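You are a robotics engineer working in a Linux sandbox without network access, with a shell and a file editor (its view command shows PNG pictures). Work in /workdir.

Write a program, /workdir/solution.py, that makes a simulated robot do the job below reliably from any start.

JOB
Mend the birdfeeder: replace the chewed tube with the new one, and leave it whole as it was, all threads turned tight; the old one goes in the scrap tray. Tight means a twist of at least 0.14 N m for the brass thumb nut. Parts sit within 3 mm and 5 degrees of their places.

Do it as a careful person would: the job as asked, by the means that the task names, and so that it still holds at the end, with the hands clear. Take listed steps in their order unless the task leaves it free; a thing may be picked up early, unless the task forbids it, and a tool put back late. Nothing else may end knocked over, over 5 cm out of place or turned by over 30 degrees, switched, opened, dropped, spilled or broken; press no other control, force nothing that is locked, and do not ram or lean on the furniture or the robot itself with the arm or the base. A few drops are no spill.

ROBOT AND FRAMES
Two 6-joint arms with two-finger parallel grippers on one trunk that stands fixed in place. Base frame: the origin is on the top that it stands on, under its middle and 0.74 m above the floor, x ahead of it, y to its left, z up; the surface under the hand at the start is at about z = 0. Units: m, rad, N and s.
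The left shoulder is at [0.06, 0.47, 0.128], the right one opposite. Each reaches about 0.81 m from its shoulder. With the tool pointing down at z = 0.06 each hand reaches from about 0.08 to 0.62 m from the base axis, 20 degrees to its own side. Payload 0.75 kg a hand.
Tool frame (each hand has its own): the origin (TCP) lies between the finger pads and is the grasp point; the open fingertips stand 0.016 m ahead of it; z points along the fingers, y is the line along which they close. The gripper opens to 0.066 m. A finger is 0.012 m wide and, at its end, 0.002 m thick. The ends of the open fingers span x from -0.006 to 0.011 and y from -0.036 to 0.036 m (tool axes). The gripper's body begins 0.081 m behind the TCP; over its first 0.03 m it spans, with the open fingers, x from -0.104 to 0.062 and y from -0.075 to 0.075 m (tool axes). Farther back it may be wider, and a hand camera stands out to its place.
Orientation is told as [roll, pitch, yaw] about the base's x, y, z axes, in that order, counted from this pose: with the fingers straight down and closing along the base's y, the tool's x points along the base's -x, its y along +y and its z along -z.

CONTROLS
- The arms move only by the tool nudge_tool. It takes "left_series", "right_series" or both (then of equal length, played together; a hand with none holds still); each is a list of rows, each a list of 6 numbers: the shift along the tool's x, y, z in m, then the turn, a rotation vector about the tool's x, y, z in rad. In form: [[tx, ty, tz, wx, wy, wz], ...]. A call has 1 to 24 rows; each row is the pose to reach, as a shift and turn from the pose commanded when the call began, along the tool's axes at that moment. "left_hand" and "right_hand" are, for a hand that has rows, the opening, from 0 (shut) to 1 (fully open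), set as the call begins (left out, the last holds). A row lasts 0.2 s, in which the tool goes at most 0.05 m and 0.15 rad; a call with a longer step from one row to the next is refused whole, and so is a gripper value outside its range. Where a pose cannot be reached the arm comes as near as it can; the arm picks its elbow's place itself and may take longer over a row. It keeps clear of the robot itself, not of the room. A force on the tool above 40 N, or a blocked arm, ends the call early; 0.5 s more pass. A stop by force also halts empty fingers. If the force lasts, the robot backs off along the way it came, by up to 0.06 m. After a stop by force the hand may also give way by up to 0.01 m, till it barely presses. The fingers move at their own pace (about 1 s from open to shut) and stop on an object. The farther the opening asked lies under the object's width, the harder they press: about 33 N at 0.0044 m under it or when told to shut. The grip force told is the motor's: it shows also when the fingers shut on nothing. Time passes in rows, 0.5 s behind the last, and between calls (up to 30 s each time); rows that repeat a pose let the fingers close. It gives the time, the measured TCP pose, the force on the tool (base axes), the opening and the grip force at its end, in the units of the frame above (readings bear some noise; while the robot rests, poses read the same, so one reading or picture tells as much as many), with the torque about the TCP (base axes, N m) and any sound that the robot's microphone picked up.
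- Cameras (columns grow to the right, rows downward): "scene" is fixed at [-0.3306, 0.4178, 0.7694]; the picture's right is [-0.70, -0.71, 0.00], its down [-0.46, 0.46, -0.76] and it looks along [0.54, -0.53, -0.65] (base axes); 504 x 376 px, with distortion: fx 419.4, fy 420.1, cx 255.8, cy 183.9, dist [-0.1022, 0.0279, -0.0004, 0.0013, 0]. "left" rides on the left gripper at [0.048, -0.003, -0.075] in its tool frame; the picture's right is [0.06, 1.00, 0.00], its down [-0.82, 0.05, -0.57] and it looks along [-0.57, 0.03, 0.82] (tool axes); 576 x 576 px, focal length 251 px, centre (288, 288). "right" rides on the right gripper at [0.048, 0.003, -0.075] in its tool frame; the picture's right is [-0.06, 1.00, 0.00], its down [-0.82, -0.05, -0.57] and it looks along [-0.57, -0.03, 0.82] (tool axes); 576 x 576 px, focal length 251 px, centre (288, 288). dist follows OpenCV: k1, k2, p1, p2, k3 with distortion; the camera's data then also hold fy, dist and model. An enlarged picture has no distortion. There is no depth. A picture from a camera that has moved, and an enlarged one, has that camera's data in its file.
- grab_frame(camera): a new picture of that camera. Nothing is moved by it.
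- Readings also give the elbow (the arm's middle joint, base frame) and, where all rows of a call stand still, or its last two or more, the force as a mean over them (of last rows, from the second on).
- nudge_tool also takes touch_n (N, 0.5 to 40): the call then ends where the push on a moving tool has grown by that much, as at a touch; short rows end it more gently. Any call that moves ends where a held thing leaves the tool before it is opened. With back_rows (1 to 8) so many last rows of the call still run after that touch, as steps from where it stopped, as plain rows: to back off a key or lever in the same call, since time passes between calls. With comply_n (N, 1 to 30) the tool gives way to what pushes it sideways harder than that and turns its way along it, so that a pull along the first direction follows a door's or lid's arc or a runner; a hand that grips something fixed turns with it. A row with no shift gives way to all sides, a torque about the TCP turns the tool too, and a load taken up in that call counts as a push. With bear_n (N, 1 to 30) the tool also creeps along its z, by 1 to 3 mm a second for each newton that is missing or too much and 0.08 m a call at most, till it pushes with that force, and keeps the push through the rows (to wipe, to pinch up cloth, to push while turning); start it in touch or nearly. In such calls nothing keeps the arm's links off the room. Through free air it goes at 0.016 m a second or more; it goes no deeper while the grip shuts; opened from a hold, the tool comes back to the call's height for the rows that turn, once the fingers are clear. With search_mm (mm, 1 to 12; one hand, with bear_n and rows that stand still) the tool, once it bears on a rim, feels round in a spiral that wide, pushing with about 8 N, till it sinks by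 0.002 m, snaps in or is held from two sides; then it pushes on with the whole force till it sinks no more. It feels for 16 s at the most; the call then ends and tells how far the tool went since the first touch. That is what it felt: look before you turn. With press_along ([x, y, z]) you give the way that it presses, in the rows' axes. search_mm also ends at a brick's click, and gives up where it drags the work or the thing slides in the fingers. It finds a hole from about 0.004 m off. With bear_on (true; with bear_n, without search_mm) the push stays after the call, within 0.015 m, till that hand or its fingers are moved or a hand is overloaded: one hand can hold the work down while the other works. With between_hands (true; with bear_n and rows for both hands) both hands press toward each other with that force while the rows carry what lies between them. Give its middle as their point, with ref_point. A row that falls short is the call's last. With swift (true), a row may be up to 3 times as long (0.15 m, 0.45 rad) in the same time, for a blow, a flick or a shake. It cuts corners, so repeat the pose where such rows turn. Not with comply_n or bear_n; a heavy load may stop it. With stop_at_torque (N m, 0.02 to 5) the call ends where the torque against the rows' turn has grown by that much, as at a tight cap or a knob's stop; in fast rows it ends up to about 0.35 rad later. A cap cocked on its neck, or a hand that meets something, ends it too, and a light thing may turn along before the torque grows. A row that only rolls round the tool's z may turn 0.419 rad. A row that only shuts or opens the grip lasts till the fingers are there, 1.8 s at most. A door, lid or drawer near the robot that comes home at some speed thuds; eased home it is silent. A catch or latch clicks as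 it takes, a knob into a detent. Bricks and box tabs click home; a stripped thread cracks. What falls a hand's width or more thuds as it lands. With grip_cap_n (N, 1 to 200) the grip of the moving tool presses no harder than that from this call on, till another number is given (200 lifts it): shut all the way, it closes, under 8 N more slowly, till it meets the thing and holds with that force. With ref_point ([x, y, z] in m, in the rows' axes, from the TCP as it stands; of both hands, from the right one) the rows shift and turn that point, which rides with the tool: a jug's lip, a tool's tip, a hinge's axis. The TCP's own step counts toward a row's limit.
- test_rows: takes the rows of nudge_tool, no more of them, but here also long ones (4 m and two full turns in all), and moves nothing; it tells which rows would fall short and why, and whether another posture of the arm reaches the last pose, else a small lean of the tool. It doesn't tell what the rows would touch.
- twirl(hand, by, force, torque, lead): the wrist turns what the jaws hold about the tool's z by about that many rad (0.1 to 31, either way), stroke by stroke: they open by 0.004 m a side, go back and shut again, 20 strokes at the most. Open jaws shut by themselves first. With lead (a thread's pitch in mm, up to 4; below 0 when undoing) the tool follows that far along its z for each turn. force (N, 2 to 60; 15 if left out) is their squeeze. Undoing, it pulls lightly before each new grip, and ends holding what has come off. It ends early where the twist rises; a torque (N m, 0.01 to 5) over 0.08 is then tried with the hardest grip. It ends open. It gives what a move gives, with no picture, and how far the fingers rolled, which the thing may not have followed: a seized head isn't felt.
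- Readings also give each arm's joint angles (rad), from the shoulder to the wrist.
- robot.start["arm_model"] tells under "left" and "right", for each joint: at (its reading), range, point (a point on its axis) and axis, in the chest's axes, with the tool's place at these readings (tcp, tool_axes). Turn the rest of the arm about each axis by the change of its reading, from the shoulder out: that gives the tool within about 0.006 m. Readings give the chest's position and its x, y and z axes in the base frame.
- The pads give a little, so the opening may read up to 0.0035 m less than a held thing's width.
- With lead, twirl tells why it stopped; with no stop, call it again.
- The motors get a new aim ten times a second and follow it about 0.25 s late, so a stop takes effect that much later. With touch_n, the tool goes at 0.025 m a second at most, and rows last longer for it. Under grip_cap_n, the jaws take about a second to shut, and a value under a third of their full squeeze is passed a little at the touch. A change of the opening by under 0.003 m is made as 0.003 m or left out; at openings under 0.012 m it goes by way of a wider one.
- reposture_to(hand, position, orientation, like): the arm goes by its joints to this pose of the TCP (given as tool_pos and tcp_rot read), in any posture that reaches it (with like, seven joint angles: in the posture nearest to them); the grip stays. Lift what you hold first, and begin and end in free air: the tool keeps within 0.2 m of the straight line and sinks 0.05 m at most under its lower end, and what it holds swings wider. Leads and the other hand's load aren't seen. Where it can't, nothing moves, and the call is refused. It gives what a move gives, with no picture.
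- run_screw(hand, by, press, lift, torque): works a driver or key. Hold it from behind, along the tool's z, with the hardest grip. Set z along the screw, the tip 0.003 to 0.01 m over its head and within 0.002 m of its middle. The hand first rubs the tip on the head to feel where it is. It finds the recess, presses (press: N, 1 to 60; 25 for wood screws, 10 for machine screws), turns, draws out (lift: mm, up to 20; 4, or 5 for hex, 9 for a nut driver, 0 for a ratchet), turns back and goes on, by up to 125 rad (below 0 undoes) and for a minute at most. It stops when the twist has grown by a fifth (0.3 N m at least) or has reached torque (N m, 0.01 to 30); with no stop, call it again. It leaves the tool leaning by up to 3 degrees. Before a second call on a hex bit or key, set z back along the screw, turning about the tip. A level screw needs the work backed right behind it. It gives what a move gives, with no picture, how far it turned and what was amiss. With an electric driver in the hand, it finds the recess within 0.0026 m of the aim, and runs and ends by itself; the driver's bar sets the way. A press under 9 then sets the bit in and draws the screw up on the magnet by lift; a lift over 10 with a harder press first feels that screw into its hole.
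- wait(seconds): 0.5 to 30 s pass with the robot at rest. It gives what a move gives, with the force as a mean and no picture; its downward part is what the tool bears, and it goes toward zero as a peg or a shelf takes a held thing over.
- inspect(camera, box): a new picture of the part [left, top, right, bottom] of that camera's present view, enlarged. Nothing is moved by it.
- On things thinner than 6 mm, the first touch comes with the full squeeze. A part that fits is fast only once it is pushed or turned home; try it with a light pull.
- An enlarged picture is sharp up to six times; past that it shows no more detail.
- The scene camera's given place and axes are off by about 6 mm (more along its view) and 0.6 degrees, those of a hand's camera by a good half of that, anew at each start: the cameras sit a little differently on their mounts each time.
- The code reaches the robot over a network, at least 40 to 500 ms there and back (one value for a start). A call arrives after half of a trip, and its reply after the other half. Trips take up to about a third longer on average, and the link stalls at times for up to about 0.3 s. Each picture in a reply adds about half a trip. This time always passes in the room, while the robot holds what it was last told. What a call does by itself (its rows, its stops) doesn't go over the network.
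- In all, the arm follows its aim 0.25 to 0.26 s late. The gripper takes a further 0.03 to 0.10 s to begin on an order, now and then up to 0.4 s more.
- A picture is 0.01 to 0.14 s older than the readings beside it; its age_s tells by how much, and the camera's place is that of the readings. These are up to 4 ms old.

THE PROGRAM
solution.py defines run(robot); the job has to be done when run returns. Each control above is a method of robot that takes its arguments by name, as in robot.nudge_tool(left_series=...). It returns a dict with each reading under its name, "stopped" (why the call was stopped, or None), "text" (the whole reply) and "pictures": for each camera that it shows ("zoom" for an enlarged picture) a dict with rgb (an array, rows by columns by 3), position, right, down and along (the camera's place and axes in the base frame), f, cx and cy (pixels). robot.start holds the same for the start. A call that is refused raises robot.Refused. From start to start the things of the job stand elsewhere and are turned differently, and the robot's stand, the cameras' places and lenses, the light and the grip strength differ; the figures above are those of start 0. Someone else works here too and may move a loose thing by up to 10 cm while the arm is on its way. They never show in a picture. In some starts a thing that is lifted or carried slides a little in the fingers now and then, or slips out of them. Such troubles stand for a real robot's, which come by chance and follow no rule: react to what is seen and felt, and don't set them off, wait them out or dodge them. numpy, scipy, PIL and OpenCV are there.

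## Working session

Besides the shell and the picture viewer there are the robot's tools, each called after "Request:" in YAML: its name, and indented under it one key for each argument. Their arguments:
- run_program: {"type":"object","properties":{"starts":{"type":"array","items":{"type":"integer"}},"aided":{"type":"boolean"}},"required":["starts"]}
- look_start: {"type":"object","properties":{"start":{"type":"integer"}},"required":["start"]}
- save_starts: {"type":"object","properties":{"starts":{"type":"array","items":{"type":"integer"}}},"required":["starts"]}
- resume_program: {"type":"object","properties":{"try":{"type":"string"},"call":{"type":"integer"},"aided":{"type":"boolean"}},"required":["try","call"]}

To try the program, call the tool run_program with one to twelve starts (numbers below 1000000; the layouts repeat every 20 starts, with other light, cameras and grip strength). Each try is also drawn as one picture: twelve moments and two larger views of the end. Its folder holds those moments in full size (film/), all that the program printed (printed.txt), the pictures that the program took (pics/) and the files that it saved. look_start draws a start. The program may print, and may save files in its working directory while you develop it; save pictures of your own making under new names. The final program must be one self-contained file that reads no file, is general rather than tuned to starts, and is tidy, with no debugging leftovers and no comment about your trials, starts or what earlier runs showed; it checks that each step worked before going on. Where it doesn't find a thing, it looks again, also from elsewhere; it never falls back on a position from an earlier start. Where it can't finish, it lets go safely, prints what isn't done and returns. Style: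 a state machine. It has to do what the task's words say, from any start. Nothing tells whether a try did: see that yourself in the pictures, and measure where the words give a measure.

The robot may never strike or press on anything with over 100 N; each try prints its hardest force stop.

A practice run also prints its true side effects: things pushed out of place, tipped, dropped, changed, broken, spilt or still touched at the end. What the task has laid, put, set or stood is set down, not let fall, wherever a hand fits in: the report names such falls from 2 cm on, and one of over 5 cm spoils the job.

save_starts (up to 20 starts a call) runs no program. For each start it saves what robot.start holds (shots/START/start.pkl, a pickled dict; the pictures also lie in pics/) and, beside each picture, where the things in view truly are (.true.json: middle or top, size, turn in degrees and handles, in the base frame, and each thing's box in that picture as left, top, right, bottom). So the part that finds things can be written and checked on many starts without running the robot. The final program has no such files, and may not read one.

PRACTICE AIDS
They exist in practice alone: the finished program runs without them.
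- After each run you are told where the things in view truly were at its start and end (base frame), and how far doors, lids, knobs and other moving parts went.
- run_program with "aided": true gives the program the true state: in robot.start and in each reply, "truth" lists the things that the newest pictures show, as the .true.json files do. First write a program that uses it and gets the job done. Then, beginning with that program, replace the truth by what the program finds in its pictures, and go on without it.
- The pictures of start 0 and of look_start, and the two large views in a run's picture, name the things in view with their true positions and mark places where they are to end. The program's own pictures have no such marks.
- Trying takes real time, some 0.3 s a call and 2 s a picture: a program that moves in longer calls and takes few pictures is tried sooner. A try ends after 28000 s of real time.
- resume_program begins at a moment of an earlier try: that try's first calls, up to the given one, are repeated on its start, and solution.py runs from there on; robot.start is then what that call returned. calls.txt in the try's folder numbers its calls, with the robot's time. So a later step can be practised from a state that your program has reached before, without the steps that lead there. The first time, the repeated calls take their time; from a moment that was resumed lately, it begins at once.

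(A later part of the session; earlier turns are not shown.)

Request:
run_program:
  starts: [0,1,2,3,4,5,6,7,8,9,10,19]
  aided: true

```text
start 0: the program ran to its end; ended at 16 s after 11 calls; force stops 0; side effects: none; picture: runs/012_start0/film.png
truly, at the start (base frame, m): new tube middle [0.173, 0.26, 0.06], turned -116.0 degrees; feeder roof middle [0.15, 0.03, 0.142], turned -90.0 degrees; brass thumb nut middle [0.15, 0.03, 0.184], turned -90.0 degrees; chewed tube middle [0.15, 0.03, 0.066], turned -90.0 degrees; scrap top [0.15, -0.24, 0.004], turned -90.0 degrees; bird seed carton middle [0.53, 0.4, 0.095], turned -78.0 degrees; feeder dish middle [0.15, 0.03, 0.086], turned -90.0 degrees; feeder leaflet middle [0.462, -0.042, 0.133], turned -73.0 degrees; scrap tray middle [0.15, -0.24, 0.02], turned -90.0 degrees
truly, at the end (base frame, m): new tube middle [0.173, 0.26, 0.06], turned -116.0 degrees; feeder roof middle [0.15, 0.03, 0.142], turned -90.0 degrees; brass thumb nut middle [0.15, 0.03, 0.184], turned -90.0 degrees; chewed tube middle [0.15, 0.03, 0.066], turned -90.0 degrees; scrap top [0.15, -0.24, 0.004], turned -90.0 degrees; scrap tray middle [0.15, -0.24, 0.02], turned -90.0 degrees; feeder dish middle [0.15, 0.03, 0.086], turned -90.0 degrees

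start 1: the program ran to its end; ended at 13 s after 11 calls; force stops 0; side effects: none; picture: runs/012_start1/film.png
truly, at the start (base frame, m): new tube middle [0.239, 0.269, 0.06], turned 43.0 degrees; feeder roof middle [0.15, 0.08, 0.142], turned -90.0 degrees; brass thumb nut middle [0.15, 0.08, 0.184], turned -90.0 degrees; chewed tube middle [0.15, 0.08, 0.066], turned -90.0 degrees; scrap top [0.15, -0.19, 0.004], turned -90.0 degrees; feeder leaflet middle [0.441, 0.068, 0.133], turned -94.0 degrees; bird seed carton middle [0.53, 0.45, 0.095], turned -78.0 degrees; feeder dish middle [0.15, 0.08, 0.086], turned -90.0 degrees; scrap tray middle [0.15, -0.19, 0.02], turned -90.0 degrees
truly, at the end (base frame, m): new tube middle [0.239, 0.269, 0.06], turned 43.0 degrees; feeder roof middle [0.15, 0.08, 0.142], turned -90.0 degrees; brass thumb nut middle [0.15, 0.08, 0.184], turned -90.0 degrees; chewed tube middle [0.15, 0.08, 0.066], turned -90.0 degrees; scrap top [0.15, -0.19, 0.004], turned -90.0 degrees; scrap tray middle [0.15, -0.19, 0.02], turned -90.0 degrees; feeder dish middle [0.15, 0.08, 0.086], turned -90.0 degrees; feeder leaflet middle [0.441, 0.068, 0.133], turned -94.0 degrees

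start 2: the program ran to its end; ended at 14 s after 11 calls; force stops 0; side effects: none; picture: runs/012_start2/film.png
truly, at the start (base frame, m): new tube middle [0.132, 0.183, 0.06], turned -172.0 degrees; feeder roof middle [0.15, 0.03, 0.142], turned -90.0 degrees; brass thumb nut middle [0.15, 0.03, 0.184], turned -90.0 degrees; chewed tube middle [0.15, 0.03, 0.066], turned -90.0 degrees; scrap top [0.15, -0.24, 0.004], turned -90.0 degrees; feeder leaflet middle [0.469, 0.068, 0.133], turned -81.0 degrees; feeder dish middle [0.15, 0.03, 0.086], turned -90.0 degrees; scrap tray middle [0.15, -0.24, 0.02], turned -90.0 degrees; bird seed carton middle [0.53, 0.4, 0.095], turned -78.0 degrees
truly, at the end (base frame, m): new tube middle [0.132, 0.183, 0.06], turned -172.0 degrees; feeder roof middle [0.15, 0.03, 0.142], turned -90.0 degrees; brass thumb nut middle [0.15, 0.03, 0.184], turned -90.0 degrees; chewed tube middle [0.15, 0.03, 0.066], turned -90.0 degrees; scrap top [0.15, -0.24, 0.004], turned -90.0 degrees; scrap tray middle [0.15, -0.24, 0.02], turned -90.0 degrees; feeder dish middle [0.15, 0.03, 0.086], turned -90.0 degrees

start 3: the program ran to its end; ended at 14 s after 11 calls; force stops 0; side effects: none; picture: runs/012_start3/film.png
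truly, at the start (base frame, m): new tube middle [0.252, 0.225, 0.06], turned 147.0 degrees; feeder roof middle [0.15, 0.03, 0.142], turned -90.0 degrees; brass thumb nut middle [0.15, 0.03, 0.184], turned -90.0 degrees; chewed tube middle [0.15, 0.03, 0.066], turned -90.0 degrees; scrap top [0.15, -0.24, 0.004], turned -90.0 degrees; feeder leaflet middle [0.454, -0.069, 0.133], turned -87.0 degrees; feeder dish middle [0.15, 0.03, 0.086], turned -90.0 degrees; scrap tray middle [0.15, -0.24, 0.02], turned -90.0 degrees; bird seed carton middle [0.53, 0.4, 0.095], turned -78.0 degrees
truly, at the end (base frame, m): new tube middle [0.252, 0.225, 0.06], turned 147.0 degrees; feeder roof middle [0.15, 0.03, 0.142], turned -90.0 degrees; brass thumb nut middle [0.15, 0.03, 0.184], turned -90.0 degrees; chewed tube middle [0.15, 0.03, 0.066], turned -90.0 degrees; scrap top [0.15, -0.24, 0.004], turned -90.0 degrees; scrap tray middle [0.15, -0.24, 0.02], turned -90.0 degrees; feeder dish middle [0.15, 0.03, 0.086], turned -90.0 degrees; feeder leaflet middle [0.454, -0.069, 0.133], turned -87.0 degrees

start 4: the program ran to its end; ended at 13 s after 11 calls; force stops 0; side effects: none; picture: runs/012_start4/film.png
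truly, at the start (base frame, m): new tube middle [0.107, -0.271, 0.06], turned 69.0 degrees; feeder roof middle [0.15, -0.03, 0.142], turned 90.0 degrees; brass thumb nut middle [0.15, -0.03, 0.184], turned 90.0 degrees; chewed tube middle [0.15, -0.03, 0.066], turned 90.0 degrees; scrap top [0.15, 0.24, 0.004], turned 90.0 degrees; feeder dish middle [0.15, -0.03, 0.086], turned 90.0 degrees; scrap tray middle [0.15, 0.24, 0.02], turned 90.0 degrees
truly, at the end (base frame, m): new tube middle [0.107, -0.271, 0.06], turned 69.0 degrees; feeder roof middle [0.15, -0.03, 0.142], turned 90.0 degrees; brass thumb nut middle [0.15, -0.03, 0.184], turned 90.0 degrees; chewed tube middle [0.15, -0.03, 0.066], turned 90.0 degrees; scrap top [0.15, 0.24, 0.004], turned 90.0 degrees; scrap tray middle [0.15, 0.24, 0.02], turned 90.0 degrees; feeder dish middle [0.15, -0.03, 0.086], turned 90.0 degrees; feeder leaflet middle [-0.174, 0.088, 0.133], turned 89.0 degrees; bird seed carton middle [-0.23, -0.4, 0.095], turned 102.0 degrees

start 5: the program ran to its end; ended at 16 s after 11 calls; force stops 0; side effects: none; picture: runs/012_start5/film.png
truly, at the start (base frame, m): new tube middle [0.212, 0.237, 0.06], turned 24.0 degrees; feeder roof middle [0.15, 0.03, 0.142], turned -90.0 degrees; brass thumb nut middle [0.15, 0.03, 0.184], turned -90.0 degrees; chewed tube middle [0.15, 0.03, 0.066], turned -90.0 degrees; scrap top [0.15, -0.24, 0.004], turned -90.0 degrees; feeder leaflet middle [0.464, -0.065, 0.133], turned -78.0 degrees; feeder dish middle [0.15, 0.03, 0.086], turned -90.0 degrees; scrap tray middle [0.15, -0.24, 0.02], turned -90.0 degrees; bird seed carton middle [0.53, 0.4, 0.095], turned -78.0 degrees
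truly, at the end (base frame, m): new tube middle [0.212, 0.237, 0.06], turned 24.0 degrees; feeder roof middle [0.15, 0.03, 0.142], turned -90.0 degrees; brass thumb nut middle [0.15, 0.03, 0.184], turned -90.0 degrees; chewed tube middle [0.15, 0.03, 0.066], turned -90.0 degrees; scrap top [0.15, -0.24, 0.004], turned -90.0 degrees; scrap tray middle [0.15, -0.24, 0.02], turned -90.0 degrees; feeder dish middle [0.15, 0.03, 0.086], turned -90.0 degrees

start 6: the program ran to its end; ended at 17 s after 11 calls; force stops 0; side effects: none; picture: runs/012_start6/film.png
truly, at the start (base frame, m): new tube middle [0.209, 0.198, 0.06], turned -42.0 degrees; feeder roof middle [0.15, 0.03, 0.142], turned -90.0 degrees; brass thumb nut middle [0.15, 0.03, 0.184], turned -90.0 degrees; chewed tube middle [0.15, 0.03, 0.066], turned -90.0 degrees; scrap top [0.15, -0.24, 0.004], turned -90.0 degrees; feeder leaflet middle [0.45, -0.056, 0.133], turned -74.0 degrees; feeder dish middle [0.15, 0.03, 0.086], turned -90.0 degrees; scrap tray middle [0.15, -0.24, 0.02], turned -90.0 degrees; bird seed carton middle [0.53, 0.4, 0.095], turned -78.0 degrees
truly, at the end (base frame, m): new tube middle [0.209, 0.198, 0.06], turned -42.0 degrees; feeder roof middle [0.15, 0.03, 0.142], turned -90.0 degrees; brass thumb nut middle [0.15, 0.03, 0.184], turned -90.0 degrees; chewed tube middle [0.15, 0.03, 0.066], turned -90.0 degrees; scrap top [0.15, -0.24, 0.004], turned -90.0 degrees; scrap tray middle [0.15, -0.24, 0.02], turned -90.0 degrees; feeder dish middle [0.15, 0.03, 0.086], turned -90.0 degrees; feeder leaflet middle [0.45, -0.056, 0.133], turned -74.0 degrees

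start 7: the program ran to its end; ended at 17 s after 11 calls; force stops 0; side effects: none; picture: runs/012_start7/film.png
truly, at the start (base frame, m): new tube middle [0.217, 0.278, 0.06], turned 87.0 degrees; feeder roof middle [0.15, 0.03, 0.142], turned -90.0 degrees; brass thumb nut middle [0.15, 0.03, 0.184], turned -90.0 degrees; chewed tube middle [0.15, 0.03, 0.066], turned -90.0 degrees; scrap top [0.15, -0.24, 0.004], turned -90.0 degrees; feeder leaflet middle [0.425, 0.033, 0.133], turned -107.0 degrees; feeder dish middle [0.15, 0.03, 0.086], turned -90.0 degrees; scrap tray middle [0.15, -0.24, 0.02], turned -90.0 degrees; bird seed carton middle [0.53, 0.4, 0.095], turned -78.0 degrees
truly, at the end (base frame, m): new tube middle [0.217, 0.278, 0.06], turned 87.0 degrees; feeder roof middle [0.15, 0.03, 0.142], turned -90.0 degrees; brass thumb nut middle [0.15, 0.03, 0.184], turned -90.0 degrees; chewed tube middle [0.15, 0.03, 0.066], turned -90.0 degrees; scrap top [0.15, -0.24, 0.004], turned -90.0 degrees; scrap tray middle [0.15, -0.24, 0.02], turned -90.0 degrees; feeder dish middle [0.15, 0.03, 0.086], turned -90.0 degrees; feeder leaflet middle [0.425, 0.033, 0.133], turned -107.0 degrees

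start 8: the program ran to its end; ended at 13 s after 11 calls; force stops 0; side effects: none; picture: runs/012_start8/film.png
truly, at the start (base frame, m): new tube middle [0.071, 0.273, 0.06], turned -56.0 degrees; feeder roof middle [0.15, 0.08, 0.142], turned -90.0 degrees; brass thumb nut middle [0.15, 0.08, 0.184], turned -90.0 degrees; chewed tube middle [0.15, 0.08, 0.066], turned -90.0 degrees; scrap top [0.15, -0.19, 0.004], turned -90.0 degrees; bird seed carton middle [0.53, 0.45, 0.095], turned -78.0 degrees; feeder leaflet middle [0.461, 0.1, 0.133], turned -104.0 degrees; scrap tray middle [0.15, -0.19, 0.02], turned -90.0 degrees
truly, at the end (base frame, m): new tube middle [0.071, 0.273, 0.06], turned -56.0 degrees; feeder roof middle [0.15, 0.08, 0.142], turned -90.0 degrees; brass thumb nut middle [0.15, 0.08, 0.184], turned -90.0 degrees; chewed tube middle [0.15, 0.08, 0.066], turned -90.0 degrees; scrap top [0.15, -0.19, 0.004], turned -90.0 degrees; scrap tray middle [0.15, -0.19, 0.02], turned -90.0 degrees; feeder dish middle [0.15, 0.08, 0.086], turned -90.0 degrees; feeder leaflet middle [0.461, 0.1, 0.133], turned -104.0 degrees

start 9: the program ran to its end; ended at 15 s after 11 calls; force stops 0; side effects: none; picture: runs/012_start9/film.png
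truly, at the start (base frame, m): new tube middle [0.08, 0.189, 0.06], turned 158.0 degrees; feeder roof middle [0.15, 0.03, 0.142], turned -90.0 degrees; brass thumb nut middle [0.15, 0.03, 0.184], turned -90.0 degrees; chewed tube middle [0.15, 0.03, 0.066], turned -90.0 degrees; scrap top [0.15, -0.24, 0.004], turned -90.0 degrees; feeder leaflet middle [0.429, 0.028, 0.133], turned -94.0 degrees; feeder dish middle [0.15, 0.03, 0.086], turned -90.0 degrees; scrap tray middle [0.15, -0.24, 0.02], turned -90.0 degrees; bird seed carton middle [0.53, 0.4, 0.095], turned -78.0 degrees
truly, at the end (base frame, m): new tube middle [0.08, 0.189, 0.06], turned 158.0 degrees; feeder roof middle [0.15, 0.03, 0.142], turned -90.0 degrees; brass thumb nut middle [0.15, 0.03, 0.184], turned -90.0 degrees; chewed tube middle [0.15, 0.03, 0.066], turned -90.0 degrees; scrap top [0.15, -0.24, 0.004], turned -90.0 degrees; scrap tray middle [0.15, -0.24, 0.02], turned -90.0 degrees; feeder dish middle [0.15, 0.03, 0.086], turned -90.0 degrees; feeder leaflet middle [0.429, 0.028, 0.133], turned -94.0 degrees

start 10: the program ran to its end; ended at 14 s after 11 calls; force stops 0; side effects: none; picture: runs/012_start10/film.png
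truly, at the start (base frame, m): new tube middle [0.109, 0.312, 0.06], turned 175.0 degrees; feeder roof middle [0.15, 0.03, 0.142], turned -90.0 degrees; brass thumb nut middle [0.15, 0.03, 0.184], turned -90.0 degrees; chewed tube middle [0.15, 0.03, 0.066], turned -90.0 degrees; scrap top [0.15, -0.24, 0.004], turned -90.0 degrees; feeder leaflet middle [0.429, 0.024, 0.133], turned -80.0 degrees; feeder dish middle [0.15, 0.03, 0.086], turned -90.0 degrees; bird seed carton middle [0.53, 0.4, 0.095], turned -78.0 degrees; scrap tray middle [0.15, -0.24, 0.02], turned -90.0 degrees
truly, at the end (base frame, m): new tube middle [0.109, 0.312, 0.06], turned 175.0 degrees; feeder roof middle [0.15, 0.03, 0.142], turned -90.0 degrees; brass thumb nut middle [0.15, 0.03, 0.184], turned -90.0 degrees; chewed tube middle [0.15, 0.03, 0.066], turned -90.0 degrees; scrap top [0.15, -0.24, 0.004], turned -90.0 degrees; scrap tray middle [0.15, -0.24, 0.02], turned -90.0 degrees; feeder dish middle [0.15, 0.03, 0.086], turned -90.0 degrees; feeder leaflet middle [0.429, 0.024, 0.133], turned -80.0 degrees

start 19: the program ran to its end; ended at 12 s after 11 calls; force stops 0; side effects: none; picture: runs/012_start19/film.png
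truly, at the start (base frame, m): new tube middle [0.274, -0.235, 0.06], turned 134.0 degrees; feeder roof middle [0.15, -0.03, 0.142], turned 90.0 degrees; brass thumb nut middle [0.15, -0.03, 0.184], turned 90.0 degrees; chewed tube middle [0.15, -0.03, 0.066], turned 90.0 degrees; scrap top [0.15, 0.24, 0.004], turned 90.0 degrees; feeder dish middle [0.15, -0.03, 0.086], turned 90.0 degrees; scrap tray middle [0.15, 0.24, 0.02], turned 90.0 degrees
truly, at the end (base frame, m): new tube middle [0.274, -0.235, 0.06], turned 134.0 degrees; feeder roof middle [0.15, -0.03, 0.142], turned 90.0 degrees; brass thumb nut middle [0.15, -0.03, 0.184], turned 90.0 degrees; chewed tube middle [0.15, -0.03, 0.066], turned 90.0 degrees; scrap top [0.15, 0.24, 0.004], turned 90.0 degrees; scrap tray middle [0.15, 0.24, 0.02], turned 90.0 degrees; feeder dish middle [0.15, -0.03, 0.086], turned 90.0 degrees; feeder leaflet middle [-0.185, -0.067, 0.133], turned 99.0 degrees; bird seed carton middle [-0.23, -0.4, 0.095], turned 102.0 degrees
```

```bash
cd /workdir/dev; ls; wc -l src/*; cat src/10_geometry.py src/20_shapes.py
```

```text
ba1.py
cal1.pkl
col.py
core.py
db1.py
db2.pkl
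db2.py
db3.py
dbg.py
e1.py
e2.py
e3.py
e4.py
e5.py
e6.py
e7.py
em1.py
fing.py
fing2.py
kin0.py
lib0.py
m.py
mk.sh
mont.py
n.sh
o1.py
o2.py
plot.py
prof.py
src
t1.py
t2.py
t3.py
t4.py
t5.py
t6.py
t7.py
t8.py
vis0.py
  115 src/10_geometry.py
  127 src/20_shapes.py
   72 src/30_picture.py
  256 src/40_world.py
  176 src/50_robot.py
  746 total
import copy

import cv2
import numpy as np
from numpy.linalg import inv, norm
from scipy.spatial.transform import Rotation

MM = 0.001
DEG = np.pi / 180
UP = np.array([0.0, 0.0, 1.0])
WIDE_OPEN = 0.066


# ---------------------------------------------------------------- geometry

def frame(position=(0, 0, 0), axes=np.eye(3)):
    pose = np.eye(4)
    pose[:3, :3], pose[:3, 3] = axes, position
    return pose


def turn(vector):
    return cv2.Rodrigues(np.asarray(vector, float))[0]


def twist(six):
    return frame(six[:3], turn(six[3:]))


def untwist(pose):
    return np.r_[pose[:3, 3], Rotation.from_matrix(pose[:3, :3]).as_rotvec()]


def apply(pose, points):
    return np.asarray(points, float) @ pose[:3, :3].T + pose[:3, 3]


def unit(vectors):
    return vectors / (norm(vectors, axis=-1, keepdims=True) + 1e-12)


def squared_up(axes):
    u, _, vt = np.linalg.svd(axes)
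    return u @ vt


def raised(pose, height):
    return frame(UP * height) @ pose


def wrapped(angle, period=2 * np.pi):
    return (angle + period / 2) % period - period / 2


def heading(vector):
    return np.arctan2(vector[1], vector[0])


def lean(pose):
    """The angle between a frame's z and the vertical."""
    return np.arccos(np.clip(pose[2, 2], -1, 1))


def upright(xy, z=0.0, yaw=0.0):
    return frame((xy[0], xy[1], z), turn(UP * yaw))


def hand_axes(yaw, pitch=0.0, roll=0.0):
    return Rotation.from_euler("xyz", (roll, pitch, yaw)).as_matrix() @ np.diag([-1.0, 1.0, -1.0])


def between(a, b, share):
    spin = untwist(b @ inv(a))[3:]
    return frame(a[:3, 3] + share * (b[:3, 3] - a[:3, 3]), turn(share * spin) @ a[:3, :3])


def grid(pitch, half):
    """Level shifts on a square grid."""
    steps = np.arange(-int(half / pitch), int(half / pitch) + 1) * pitch
    return np.stack(np.meshgrid(steps, steps, [0.0], indexing="ij"), -1).reshape(-1, 3)


class Chain:
    """The kinematics of one arm."""

    def __init__(self, model, chest):
        self.live = [i for i, (low, high) in enumerate(model["range"]) if high > low]
        self.limits = np.array(model["range"])[self.live]
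        self.rest = np.array(model["at"])[self.live]
        self.points = np.array(model["point"])[self.live] + chest
        self.axes = unit(np.array(model["axis"])[self.live])
        self.tool = frame(np.add(model["tcp"], chest), squared_up(np.transpose(model["tool_axes"])))
        self.shoulder = self.points[1]

    def forward(self, joints):
        """The tool's pose, and each joint's point and axis."""
        pose, points, axes = np.eye(4), [], []
        for point, axis, angle in zip(self.points, self.axes, joints - self.rest):
            points.append(apply(pose, point))
            axes.append(pose[:3, :3] @ axis)
            spin = turn(axis * angle)
            pose = pose @ frame(point - spin @ point, spin)
        return pose @ self.tool, np.array(points), np.array(axes)

    def inverse(self, goal, joints):
        """The joint angles near the given ones that come closest to the goal."""
        for _ in range(40):
            pose, points, axes = self.forward(joints)
            miss = np.r_[goal[:3, 3] - pose[:3, 3], untwist(goal @ inv(pose))[3:]]
            if norm(miss) < 1e-6:
                break
            rates = np.c_[np.cross(axes, pose[:3, 3] - points), axes]
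            step = np.linalg.solve(rates @ rates.T + 1e-5 * np.eye(6), rates @ miss)
            joints = np.clip(joints + step / max(1, abs(step).max() / 0.4), *self.limits.T)
        return joints


# ---------------------------------------------------------------- what the things look like
#
# An edge is a function of the eye's place in the thing's frame. It gives points, tangents and
# outward directions. It is listed with the picture channel in which it shows, and with +1 where
# that channel is higher inside than outside. Sizes here are in millimetres.

NEAR, FAR, ALL = 1, -1, 0


def ring(radius, z, half=ALL, count=48):
    angles = np.arange(count) * 2 * np.pi / count
    out = np.c_[np.cos(angles), np.sin(angles), np.zeros(count)]
    points, tangents = (out * radius + UP * z) * MM, np.cross(UP, out)

    def edge(eye):
        near = np.sign(((eye - points) * out).sum(1))
        keep = half * near >= 0
        return points[keep], tangents[keep], (out - near[:, None] * UP)[keep]
    return edge


def flanks(radius, start, end, count=8):
    """The two outlines of a cylinder."""
    middles = np.linspace(start, end, count) * MM
    along = unit(middles[-1] - middles[0])

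    def edge(eye):
        toward = eye - middles[0] - along * ((eye - middles[0]) @ along)
        cos = radius * MM / (norm(toward) + 1e-9)
        if cos > 0.9:
            return (np.zeros((0, 3)),) * 3
        across = np.cross(along, unit(toward)) * np.sqrt(1 - cos ** 2)
        out = np.repeat([cos * unit(toward) + across, cos * unit(toward) - across], count, 0)
        return np.tile(middles, (2, 1)) + radius * MM * out, np.tile(along, (2 * count, 1)), out
    return edge


def sides(radius, low, high, count=8):
    return flanks(radius, (0, 0, low), (0, 0, high), count)


def line(start, end, outward, count=10):
    points = np.linspace(start, end, count) * MM
    along = unit(points[-1] - points[0])
    return lambda eye: (points, np.tile(along, (count, 1)), np.tile(outward, (count, 1)).astype(float))


def wall(distance, length, outward):
    """The outline of one of the tray's walls: its foot from outside, its top from inside."""
    middle, half = np.multiply(outward, distance), np.cross(UP, outward) * length / 2
    foot, top = (line(middle - half + UP * z, middle + half + UP * z, outward, 16) for z in (0, 40))
    return lambda eye: (foot if eye @ outward > distance * MM else top)(eye)


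def tube(band_channel, sign):
    return [(ring(28, 120), "light", 1), (ring(25, 120), "light", -1), (sides(28, 26, 108), "any", 1),
            (ring(28, 112, NEAR), band_channel, sign), (ring(28, 22, NEAR, 32), band_channel, -sign),
            (ring(28, 14, NEAR, 32), band_channel, sign)]


PERCHES = [(flanks(2.75, (end * 32, 0, 47), (end * 59, 0, 47), 7), "any", 1) for end in (1, -1)]
EDGES = {
    "dish": [(ring(78, 22, FAR, 72), "green", 1), (ring(78, 22, NEAR, 72), "any", 1),
             (ring(74, 22, FAR, 72), "light", -1), (ring(34, 18, NEAR), "light", 1)],
    "roof": [(ring(65, 7, NEAR, 72), "orange", 1), (ring(65, 9, FAR, 72), "orange", 1),
             (ring(15, 30, NEAR, 32), "any", 1), (ring(15, 46, NEAR, 32), "any", 1),
             (sides(15, 33, 44, 5), "any", 1)],
    "nut": [(ring(12.8, 16.5, FAR), "brass", 1), (ring(12.8, 16.5, NEAR), "light", 1),
            (ring(12.8, 0, NEAR), "brass", 1), (sides(13, 3, 14, 5), "brass", 1)],
    "old": tube("light", -1) + PERCHES,
    "new": tube("green", 1) + PERCHES,
    "tray": [(wall(*sizes, way), "blue", 1) for sizes, ways in (((90, 140), ((1, 0, 0), (-1, 0, 0))),
                                                                ((85, 150), ((0, 1, 0), (0, -1, 0))))
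             for way in ways],
}

# The solids that hide what lies behind them: (low, high, radius below, radius above).
SOLIDS = {
    "dish": [],
    "roof": [(7, 9, 65, 65), (9, 30, 65, 15), (30, 46, 15, 15)],
    "nut": [(0, 16, 12.8, 12.8), (16, 19, 12, 4), (19, 38, 6, 6)],
    "old": [(0, 120, 28, 28)],
    "new": [(0, 120, 28, 28)],
    "tray": [],
}

# Each thing's radius and height, and the pitch of the grid on which it is searched for, in metres.
SIZES = {"dish": (0.078, 0.171), "roof": (0.065, 0.046), "nut": (0.013, 0.038),
         "old": (0.061, 0.12), "new": (0.061, 0.12), "tray": (0.12, 0.04)}
SEARCH_PITCH = {"dish": 0.005, "roof": 0.005, "nut": 0.003, "old": 0.003, "new": 0.003, "tray": 0.01}

# One fingertip in the tool's frame, counted from its pad: the inner and the outer front corner,
# the back corner, and the ways along which the front and the back outline leave them.
TIP_FRONT, TIP_OUTER, TIP_BACK = np.array([[8.1, 0, 16], [8.1, 1.8, 16], [-1.5, -0.2, 16]])
FRONT_WAY, BACK_WAY = np.array([[0.2055, 0.425, -1], [-0.367, 0.101, -1]])


def finger_edges(gap):
    edges = []
    for side in (1, -1):
        def place(point):
            return (point + (0, gap / MM / 2, 0)) * (1, side, 1)
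        tip = TIP_BACK - TIP_FRONT
        edges += [line(place(TIP_OUTER + FRONT_WAY), place(TIP_OUTER + 14 * FRONT_WAY), (1, 0, 0)),
                  line(place(TIP_FRONT + 0.15 * tip), place(TIP_FRONT + 0.85 * tip), (0, -side, 0), 6),
                  line(place(TIP_BACK + 2 * BACK_WAY), place(TIP_BACK + 25 * BACK_WAY), (0, -side, 0))]
    return [(edge, "light", -1) for edge in edges]


def hidden(points, eye, solids, margin):
    """Which points lie behind the solids, grown by the margin, as seen from the eye."""
    out = np.zeros(len(points), bool)
    ray = eye - points
    climb = np.where(abs(ray[:, 2]) < 1e-9, 1e-9, ray[:, 2])
    for low, high, below, above in np.reshape(solids, (-1, 4)) * MM:
        ends = (np.array([[low], [high]]) + min(margin, MM) / 2 * np.array([[-1], [1]]) - points[:, 2]) / climb
        first, last = np.maximum(ends.min(0), 0), np.minimum(ends.max(0), 1)
        slope = (above - below) / (high - low)
        r0, r1 = below + margin + slope * (points[:, 2] - low), slope * climb
        a = (ray[:, :2] ** 2).sum(1) - r1 ** 2
        b = (points[:, :2] * ray[:, :2]).sum(1) - r0 * r1
        c = (points[:, :2] ** 2).sum(1) - r0 ** 2
        for t in (first, last, np.clip(-b / (a + 1e-15), first, last)):
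            out |= (last > first) & (a * t * t + 2 * b * t + c < 0)
    return out
```

```bash
cd /workdir/dev; cat src/30_picture.py src/40_world.py
```

```text
# ---------------------------------------------------------------- pictures

class Picture:
    """A picture, its colour channels and the readings that go with it."""

    def __init__(self, camera, data, joints, gap):
        self.camera, self.joints, self.gap = camera, joints, gap
        self.f, self.centre = data["f"], np.array([data["cx"], data["cy"]]) - 0.5
        self.told = self.pose_in(data)
        rgb = np.asarray(data["rgb"], np.float32)
        if data.get("dist") is not None and np.any(data["dist"]):
            lens = np.array([[self.f, 0, self.centre[0]], [0, data["fy"], self.centre[1]], [0, 0, 1]])
            plain = np.array([[self.f, 0, self.centre[0]], [0, self.f, self.centre[1]], [0, 0, 1]])
            rgb = cv2.undistort(rgb, lens, np.asarray(data["dist"], float), None, plain)
        self.size = np.array(rgb.shape[1::-1])
        self.rgb = cv2.GaussianBlur(rgb, (0, 0), 0.9)
        logs = np.log(self.rgb + 6)
        red, green, blue = np.moveaxis(logs, 2, 0)
        self.channels = {
            "orange": np.clip((red - green - 0.2) / 0.4, 0, 1),
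            "green": np.clip((green - red + 0.05) / 0.4, 0, 1),
            "brass": np.clip((green - blue - 0.45) / 0.7, 0, 1),
            "blue": blue - red,
            "light": 1.5 * np.log(self.rgb.mean(2) + 6),
            "any": 0.7 * logs,
        }

    @staticmethod
    def pose_in(data):
        return frame(data["position"], squared_up(np.c_[data["right"], data["down"], data["along"]]))

    def pixels(self, points):
        return self.centre + self.f * points[..., :2] / np.maximum(points[..., 2:], 1e-3)

    def shows(self, pixels, border=3):
        return ((pixels > border) & (pixels < self.size - 1 - border)).all(-1)

    @staticmethod
    def sample(image, pixels):
        return cv2.remap(image, pixels.astype(np.float32), None, cv2.INTER_LINEAR,
                         borderMode=cv2.BORDER_REPLICATE)

    def contrast(self, pixels, normals, channel, sign, reach):
        """How clearly the channel steps down across each pixel, from 0 to 1."""
        image = self.channels[channel]
        drop = sign * (self.sample(image, pixels - reach * normals) - self.sample(image, pixels + reach * normals))
        clearness = np.clip(0.5 * norm(drop, axis=2), 0, 0.12) if channel == "any" else np.clip(drop, -0.1, 0.2)
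        return clearness / 0.2 * self.shows(pixels)

    def steps(self, pixels, normals, channel, sign, reach, keep=4):
        """The places along each normal where the channel steps down, and how clear each step is."""
        offsets = np.arange(-reach - 1, reach + 1.1, 0.5)
        track = pixels[:, None] + offsets[None, :, None] * normals[:, None]
        beside = (normals[:, ::-1] * (1, -1))[:, None]

        def slope(image):
            profile = sum(self.sample(image, track + k * beside) for k in (-2, -1, 0, 1, 2)) / 5
            return profile[:, :-4] - profile[:, 4:]
        drop, change, offsets = sign * slope(self.channels[channel]), norm(slope(self.rgb), axis=2), offsets[2:-2]
        if channel == "any":
            drop = norm(drop, axis=2)
        peaks = drop[:, 1:-1] * ((drop[:, 1:-1] > drop[:, :-2]) & (drop[:, 1:-1] >= drop[:, 2:]))
        best = np.argsort(-peaks, 1)[:, :keep]
        rows = np.arange(len(pixels))[:, None]
        clearness = np.clip((peaks[rows, best] - 0.04) / 0.2, 0, 1)
        around = np.clip(best[..., None] + 1 + np.arange(-3, 4), 1, len(offsets) - 2)
        at = np.take_along_axis(around, change[rows[..., None], around].argmax(2)[..., None], 2)[..., 0]
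        before, top, after = change[rows, at - 1], change[rows, at], change[rows, at + 1]
        shift = np.clip(0.5 * (before - after) / np.minimum(before - 2 * top + after, -1e-6), -1, 1)
        return offsets[at] + 0.5 * shift, clearness


# ---------------------------------------------------------------- what is where

HANDS = ("left", "right")
BLOCKS = ([f"{hand} {what}" for hand in HANDS for what in ("joints", "sag", "camera")]
          + ["scene camera", "tremor"] + list(EDGES))


def spread(xy, z, tilt=0.0, yaw=0.0):
    """Standard deviations of a pose, from millimetres and degrees."""
    return np.array([xy * MM, xy * MM, z * MM, tilt * DEG, tilt * DEG, yaw * DEG])


class World:
    """One Kalman filter over the things' poses and the errors of the arms and the cameras.

    Every picture is fitted with the things' edges, so the robot calibrates itself as it works.
    A thing's pose is kept relative to its holder: the table (None), another thing or a hand.
    """

    def __init__(self, start):
        self.chains = {hand: Chain(start["arm_model"][hand], start["chest position"]) for hand in HANDS}
        self.joints = {hand: self.chains[hand].rest for hand in HANDS}
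        self.gaps = {hand: start[f"{hand}_finger_gap"] for hand in HANDS}
        self.mounts = {hand: inv(self.chains[hand].tool) @ Picture.pose_in(start["pictures"][hand])
                       for hand in HANDS}
        self.block = {name: slice(6 * i, 6 * i + 6) for i, name in enumerate(BLOCKS)}
        self.x = np.zeros(6 * len(BLOCKS))
        self.cov = np.zeros((len(self.x),) * 2)
        self.holder, self.base = {}, {}
        self.random = np.random.default_rng(0)
        for hand in HANDS:
            self.reset(f"{hand} joints", np.array([0.7, 0.7, 0.7, 2, 2, 2]) * DEG)
            self.reset(f"{hand} sag", np.array([0, 0.02, 0.02, 0.02, 0.03, 0]))
            self.reset(f"{hand} camera", spread(2.2, 4.5, 0.3, 0.3))
        self.reset("scene camera", spread(5, 9, 0.5, 0.5))

    def reset(self, name, deviations):
        block = self.block[name]
        self.x[block] = self.cov[block, :] = self.cov[:, block] = 0
        self.cov[block, block] = np.diag(np.square(deviations))

    def put(self, thing, pose, deviations, holder=None):
        """Start a thing's estimate afresh."""
        self.holder[thing], self.base[thing] = holder, inv(self.pose(holder)) @ pose
        self.reset(thing, deviations)

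    def loosen(self, thing, deviations):
        """Allow for the thing having moved by that much."""
        block = self.block[thing]
        self.cov[block, block] += np.diag(np.square(deviations))

    def joint_error(self, hand, joints, x=None):
        x = self.x if x is None else x
        pose, points, axes = self.chains[hand].forward(joints)
        lever = np.cross(axes, pose[:3, 3] - points)[:, 2]
        return x[self.block[f"{hand} joints"]] - x[self.block[f"{hand} sag"]] * lever

    def pose(self, name, x=None, picture=None):
        """The true pose of a thing or a hand."""
        x = self.x if x is None else x
        if name is None:
            return np.eye(4)
        if name not in HANDS:
            return self.pose(self.holder[name], x, picture) @ self.base[name] @ twist(x[self.block[name]])
        joints = (picture or self).joints[name]
        pose = self.chains[name].forward(joints + self.joint_error(name, joints, x))[0]
        return pose @ twist(x[self.block["tremor"]]) if picture and picture.camera == name else pose

    def camera(self, name, x=None, picture=None):
        x = self.x if x is None else x
        told = self.pose(name, x, picture) @ self.mounts[name] if name in HANDS else picture.told
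        return told @ twist(x[self.block[f"{name} camera"]])

    def picture(self, camera, data):
        return Picture(camera, data, dict(self.joints), self.gaps.get(camera))

    def views(self, picture, things, x):
        """The things' poses in the camera's frame."""
        back = inv(self.camera(picture.camera, x, picture))
        return [back @ self.pose(thing, x, picture) for thing in things]

    def behind_fingers(self, picture, pixels, x):
        out = np.zeros(pixels.shape[:-1], bool)
        if picture.camera in HANDS:
            tool, = self.views(picture, [picture.camera], x)
            corners = np.array([TIP_OUTER + 70 * FRONT_WAY, TIP_OUTER, TIP_FRONT, TIP_BACK,
                                TIP_BACK + 70 * BACK_WAY]) * MM + (0, picture.gap / 2, 0)
            for side in (1, -1):
                outline = picture.pixels(apply(tool, corners * (1, side, 1)))
                inward = side * unit(np.diff(outline, axis=0))[:, ::-1] * (1, -1)
                depth = ((pixels[..., None, :] - outline[:-1]) * inward).sum(-1).min(-1)
                out |= depth > -3 - 0.008 * picture.f
        return out

    def outline(self, picture, things, x):
        """The edges that should show, each with how its points move as its thing's view does."""
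        others = {name: view for name, view in zip(self.holder, self.views(picture, self.holder, x))}
        edges = []
        for index, (thing, view) in enumerate(zip(things, self.views(picture, things, x))):
            for shape, channel, sign in finger_edges(picture.gap) if thing in HANDS else EDGES[thing]:
                points, tangents, outward = shape(inv(view)[:3, 3])
                seen = apply(view, points)
                pixels = picture.pixels(seen)
                keep = picture.shows(pixels) & (seen[:, 2] > 0.02)
                if thing not in HANDS:
                    keep &= ~self.behind_fingers(picture, pixels, x)
                    for other, pose in others.items():
                        back = inv(pose)
                        margin = -0.6 * MM if other == thing else 0.6 * MM
                        keep &= ~hidden(apply(back, seen), back[:3, 3], SOLIDS[other], margin)
                if keep.sum() < 3:
                    continue
                along = picture.pixels(apply(view, points + 1e-4 * tangents)) - pixels
                away = picture.pixels(apply(view, points + 1e-4 * outward)) - pixels
                normals = unit(along[:, ::-1] * (1, -1))
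                normals *= np.sign((normals * away).sum(1))[:, None]
                slant = -(normals * seen[:, :2]).sum(1) / seen[:, 2]
                push = picture.f / seen[:, 2:] * np.c_[normals, slant]
                edges.append({"thing": index, "channel": channel, "sign": sign, "pixels": pixels[keep],
                              "normals": normals[keep], "rates": np.c_[push, np.cross(seen, push)][keep],
                              "scale": MM * picture.f / seen[keep, 2], "seen": seen[keep], "shape": shape})
        return edges

    def view_rates(self, picture, things, x):
        """How each thing's pose in the camera's frame changes with the state."""
        backs = [inv(view) for view in self.views(picture, things, x)]
        names = {picture.camera, "tremor"}
        for name in things:
            while name is not None:
                names.add(name)
                name = self.holder.get(name)
        rates = np.zeros((len(things), 6, len(x)))
        for i in range(len(x)):
            if BLOCKS[i // 6].split()[0] in names and self.cov[i, i] > 0:
                for k, view in enumerate(self.views(picture, things, x + 1e-6 * np.eye(len(x))[i])):
                    change = view @ backs[k] / 1e-6
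                    rates[k, :, i] = *change[:3, 3], change[2, 1], change[0, 2], change[1, 0]
        return rates

    def likeliest(self, rates, places, clearness, noise, count=120):
        """A particle search for the state, of unit prior, that best explains the steps found."""
        _, sizes, ways = np.linalg.svd(rates / noise[:, None], full_matrices=False)
        ways = ways[:max(1, (sizes > 1).sum())]
        means = np.zeros((count, len(ways)))
        covs = np.tile(np.eye(len(ways)), (count, 1, 1))
        weights, each = np.ones(count), np.arange(count)
        for i in self.random.permutation(len(rates))[:240]:
            row = ways @ rates[i]
            pull = covs @ row
            variance = pull @ row + noise[i] ** 2
            misses = places[i] - (means @ row)[:, None]
            odds = clearness[i] * np.exp(-0.5 * misses ** 2 / variance[:, None]) / np.sqrt(variance)[:, None]
            odds = np.cumsum(np.c_[odds, np.full(count, 0.04 / noise[i])], 1)
            choice = (odds < self.random.random(count)[:, None] * odds[:, -1:]).sum(1)
            gain = pull * ((choice < misses.shape[1]) / variance)[:, None]
            means += gain * misses[each, np.minimum(choice, misses.shape[1] - 1)][:, None]
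            covs -= gain[:, :, None] * pull[:, None, :]
            weights *= np.sqrt(odds[:, -1])
            weights /= weights.sum()
            if (weights ** 2).sum() > 4 / count:
                drawn = self.random.choice(count, count, p=weights)
                means, covs, weights = means[drawn], covs[drawn], np.ones(count)
        return means[weights.argmax()] @ ways

    def match(self, picture, things, doubt=1.0):
        """Fit the things' edges: the new state, its covariance and the share found of each thing."""
        self.reset("tremor", spread(0.3, 0.35, 0.08, 0.08))
        values, vectors = np.linalg.eigh(self.cov)
        root = (vectors * np.sqrt(np.maximum(values, 0)))[:, values > 1e-14]
        state, size = np.zeros(root.shape[1]), root.shape[1]
        for stage, doubt in enumerate((doubt, 0.3 * doubt, 0, 0)):
            x = self.x + root @ state
            edges = self.outline(picture, things, x)
            if not edges:
                return self.x, self.cov, dict.fromkeys(things, 0.0)
            if stage < 3:
                moves = self.view_rates(picture, things, x) @ root
            for edge in edges:
                edge["rates"] = edge["rates"] @ moves[edge["thing"]]
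                reach = int(min(4 + 0.4 * edge["scale"].max() + 3 * doubt * norm(edge["rates"], axis=1).max(), 90))
                edge["places"], edge["clearness"] = picture.steps(
                    edge["pixels"], edge["normals"], edge["channel"], edge["sign"], reach)
            rates, places, clearness, scale = (np.concatenate([edge[key] for edge in edges])
                                               for key in ("rates", "places", "clearness", "scale"))
            noise = np.hypot(0.7, 0.2 * scale)
            if doubt:
                state = state + doubt * self.likeliest(
                    doubt * rates, places, clearness, np.hypot(noise, 0.06 * doubt * norm(rates, axis=1)))
                continue
            # Each edge may also seem shifted outward as a whole, by blur and shading.
            member = np.repeat(np.arange(len(edges)), [len(edge["scale"]) for edge in edges])
            rates = np.c_[rates, np.eye(len(edges))[member] * np.hypot(0.25, 0.08 * scale)[:, None]]
            prior, step = np.r_[state, np.zeros(len(edges))], np.zeros(rates.shape[1])
            for _ in range(6):
                misses = (places - (rates @ step)[:, None]) / noise[:, None]
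                merit = np.sqrt(clearness) * np.maximum(1 - (misses / 3) ** 2, 0) ** 2
                weight = merit.max(1) / noise ** 2
                chosen = places[np.arange(len(places)), merit.argmax(1)]
                sure = np.eye(len(step)) + rates.T @ (rates * weight[:, None])
                step = np.linalg.solve(sure, rates.T @ (weight * chosen) - prior)
            state = state + step[:size]
        owner = np.array([edge["thing"] for edge in edges])[member]
        found = merit.max(1) > 0.3
        shares = {thing: found[owner == k].sum() / max(16, (owner == k).sum()) for k, thing in enumerate(things)}
        DEBUG.matched(picture, edges, chosen, found, shares)
        return self.x + root @ state, root @ inv(sure)[:size, :size] @ root.T, shares

    def see(self, picture, *things):
        """Update from a picture. Gives the things that were really there."""
        things = list(things)
        while things:
            x, cov, shares = self.match(picture, things)
            worst = min(things, key=shares.get)
            if shares[worst] >= 0.45:
                self.x, self.cov = x, cov
                break
            things.remove(worst)
        return things

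    def scan(self, picture, things, poses, shifts, reach, leave_out=()):
        """How well the edges show with the first thing at each of the poses, shifted by each of the shifts."""
        thing, eye = things[0], self.camera(picture.camera, picture=picture)
        trial = copy.copy(self)
        trial.holder, trial.base, trial.x = {**self.holder, thing: None}, dict(self.base), self.x.copy()
        trial.x[self.block[thing]] = 0
        scores = np.zeros((len(poses), len(shifts)))
        for score, pose in zip(scores, poses):
            trial.base[thing], count = pose, 0
            middle = apply(inv(eye) @ pose, UP * SIZES[thing][1] / 2)
            if middle[2] < 0.03 or not picture.shows(picture.pixels(middle), -20):
                continue
            for edge in trial.outline(picture, things, trial.x):
                if all(edge["shape"] is not shape for shape, _, _ in leave_out):
                    pixels = picture.pixels(edge["seen"] + (shifts @ eye[:3, :3])[:, None])
                    across = np.maximum(reach / MM * edge["scale"], 1.3)[:, None]
                    score += picture.contrast(pixels, edge["normals"], edge["channel"], edge["sign"], across).sum(1)
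                    count += len(across)
            score /= max(count, 50) + 10
        return scores

    def candidates(self, picture, things, centre, radius, attitudes, leave_out=()):
        """The likeliest poses of a thing on the table round the centre, best first, each with its score."""
        pitch = SEARCH_PITCH[things[0]]
        tiles = [tile for tile in grid(0.06, radius + 0.06) + (*centre[:2], 0)
                 if norm(tile[:2] - centre[:2]) < radius + 0.03 and -0.15 < tile[0] < 0.55]
        poses = [frame(tile) @ attitude for tile in tiles for attitude in attitudes]
        shifts = grid(pitch, 0.031)
        scores = self.scan(picture, things, poses, shifts, 0.65 * pitch, leave_out)
        found = []
        for i in np.argsort(-scores.max(1))[:20]:
            pose = frame(shifts[scores[i].argmax()]) @ poses[i]
            if all(norm(untwist(inv(pose) @ other) * (1, 1, 1, 0.02, 0.02, 0)) > 0.02 for _, other in found):
                found.append((scores[i].max(), pose))
        return found
```

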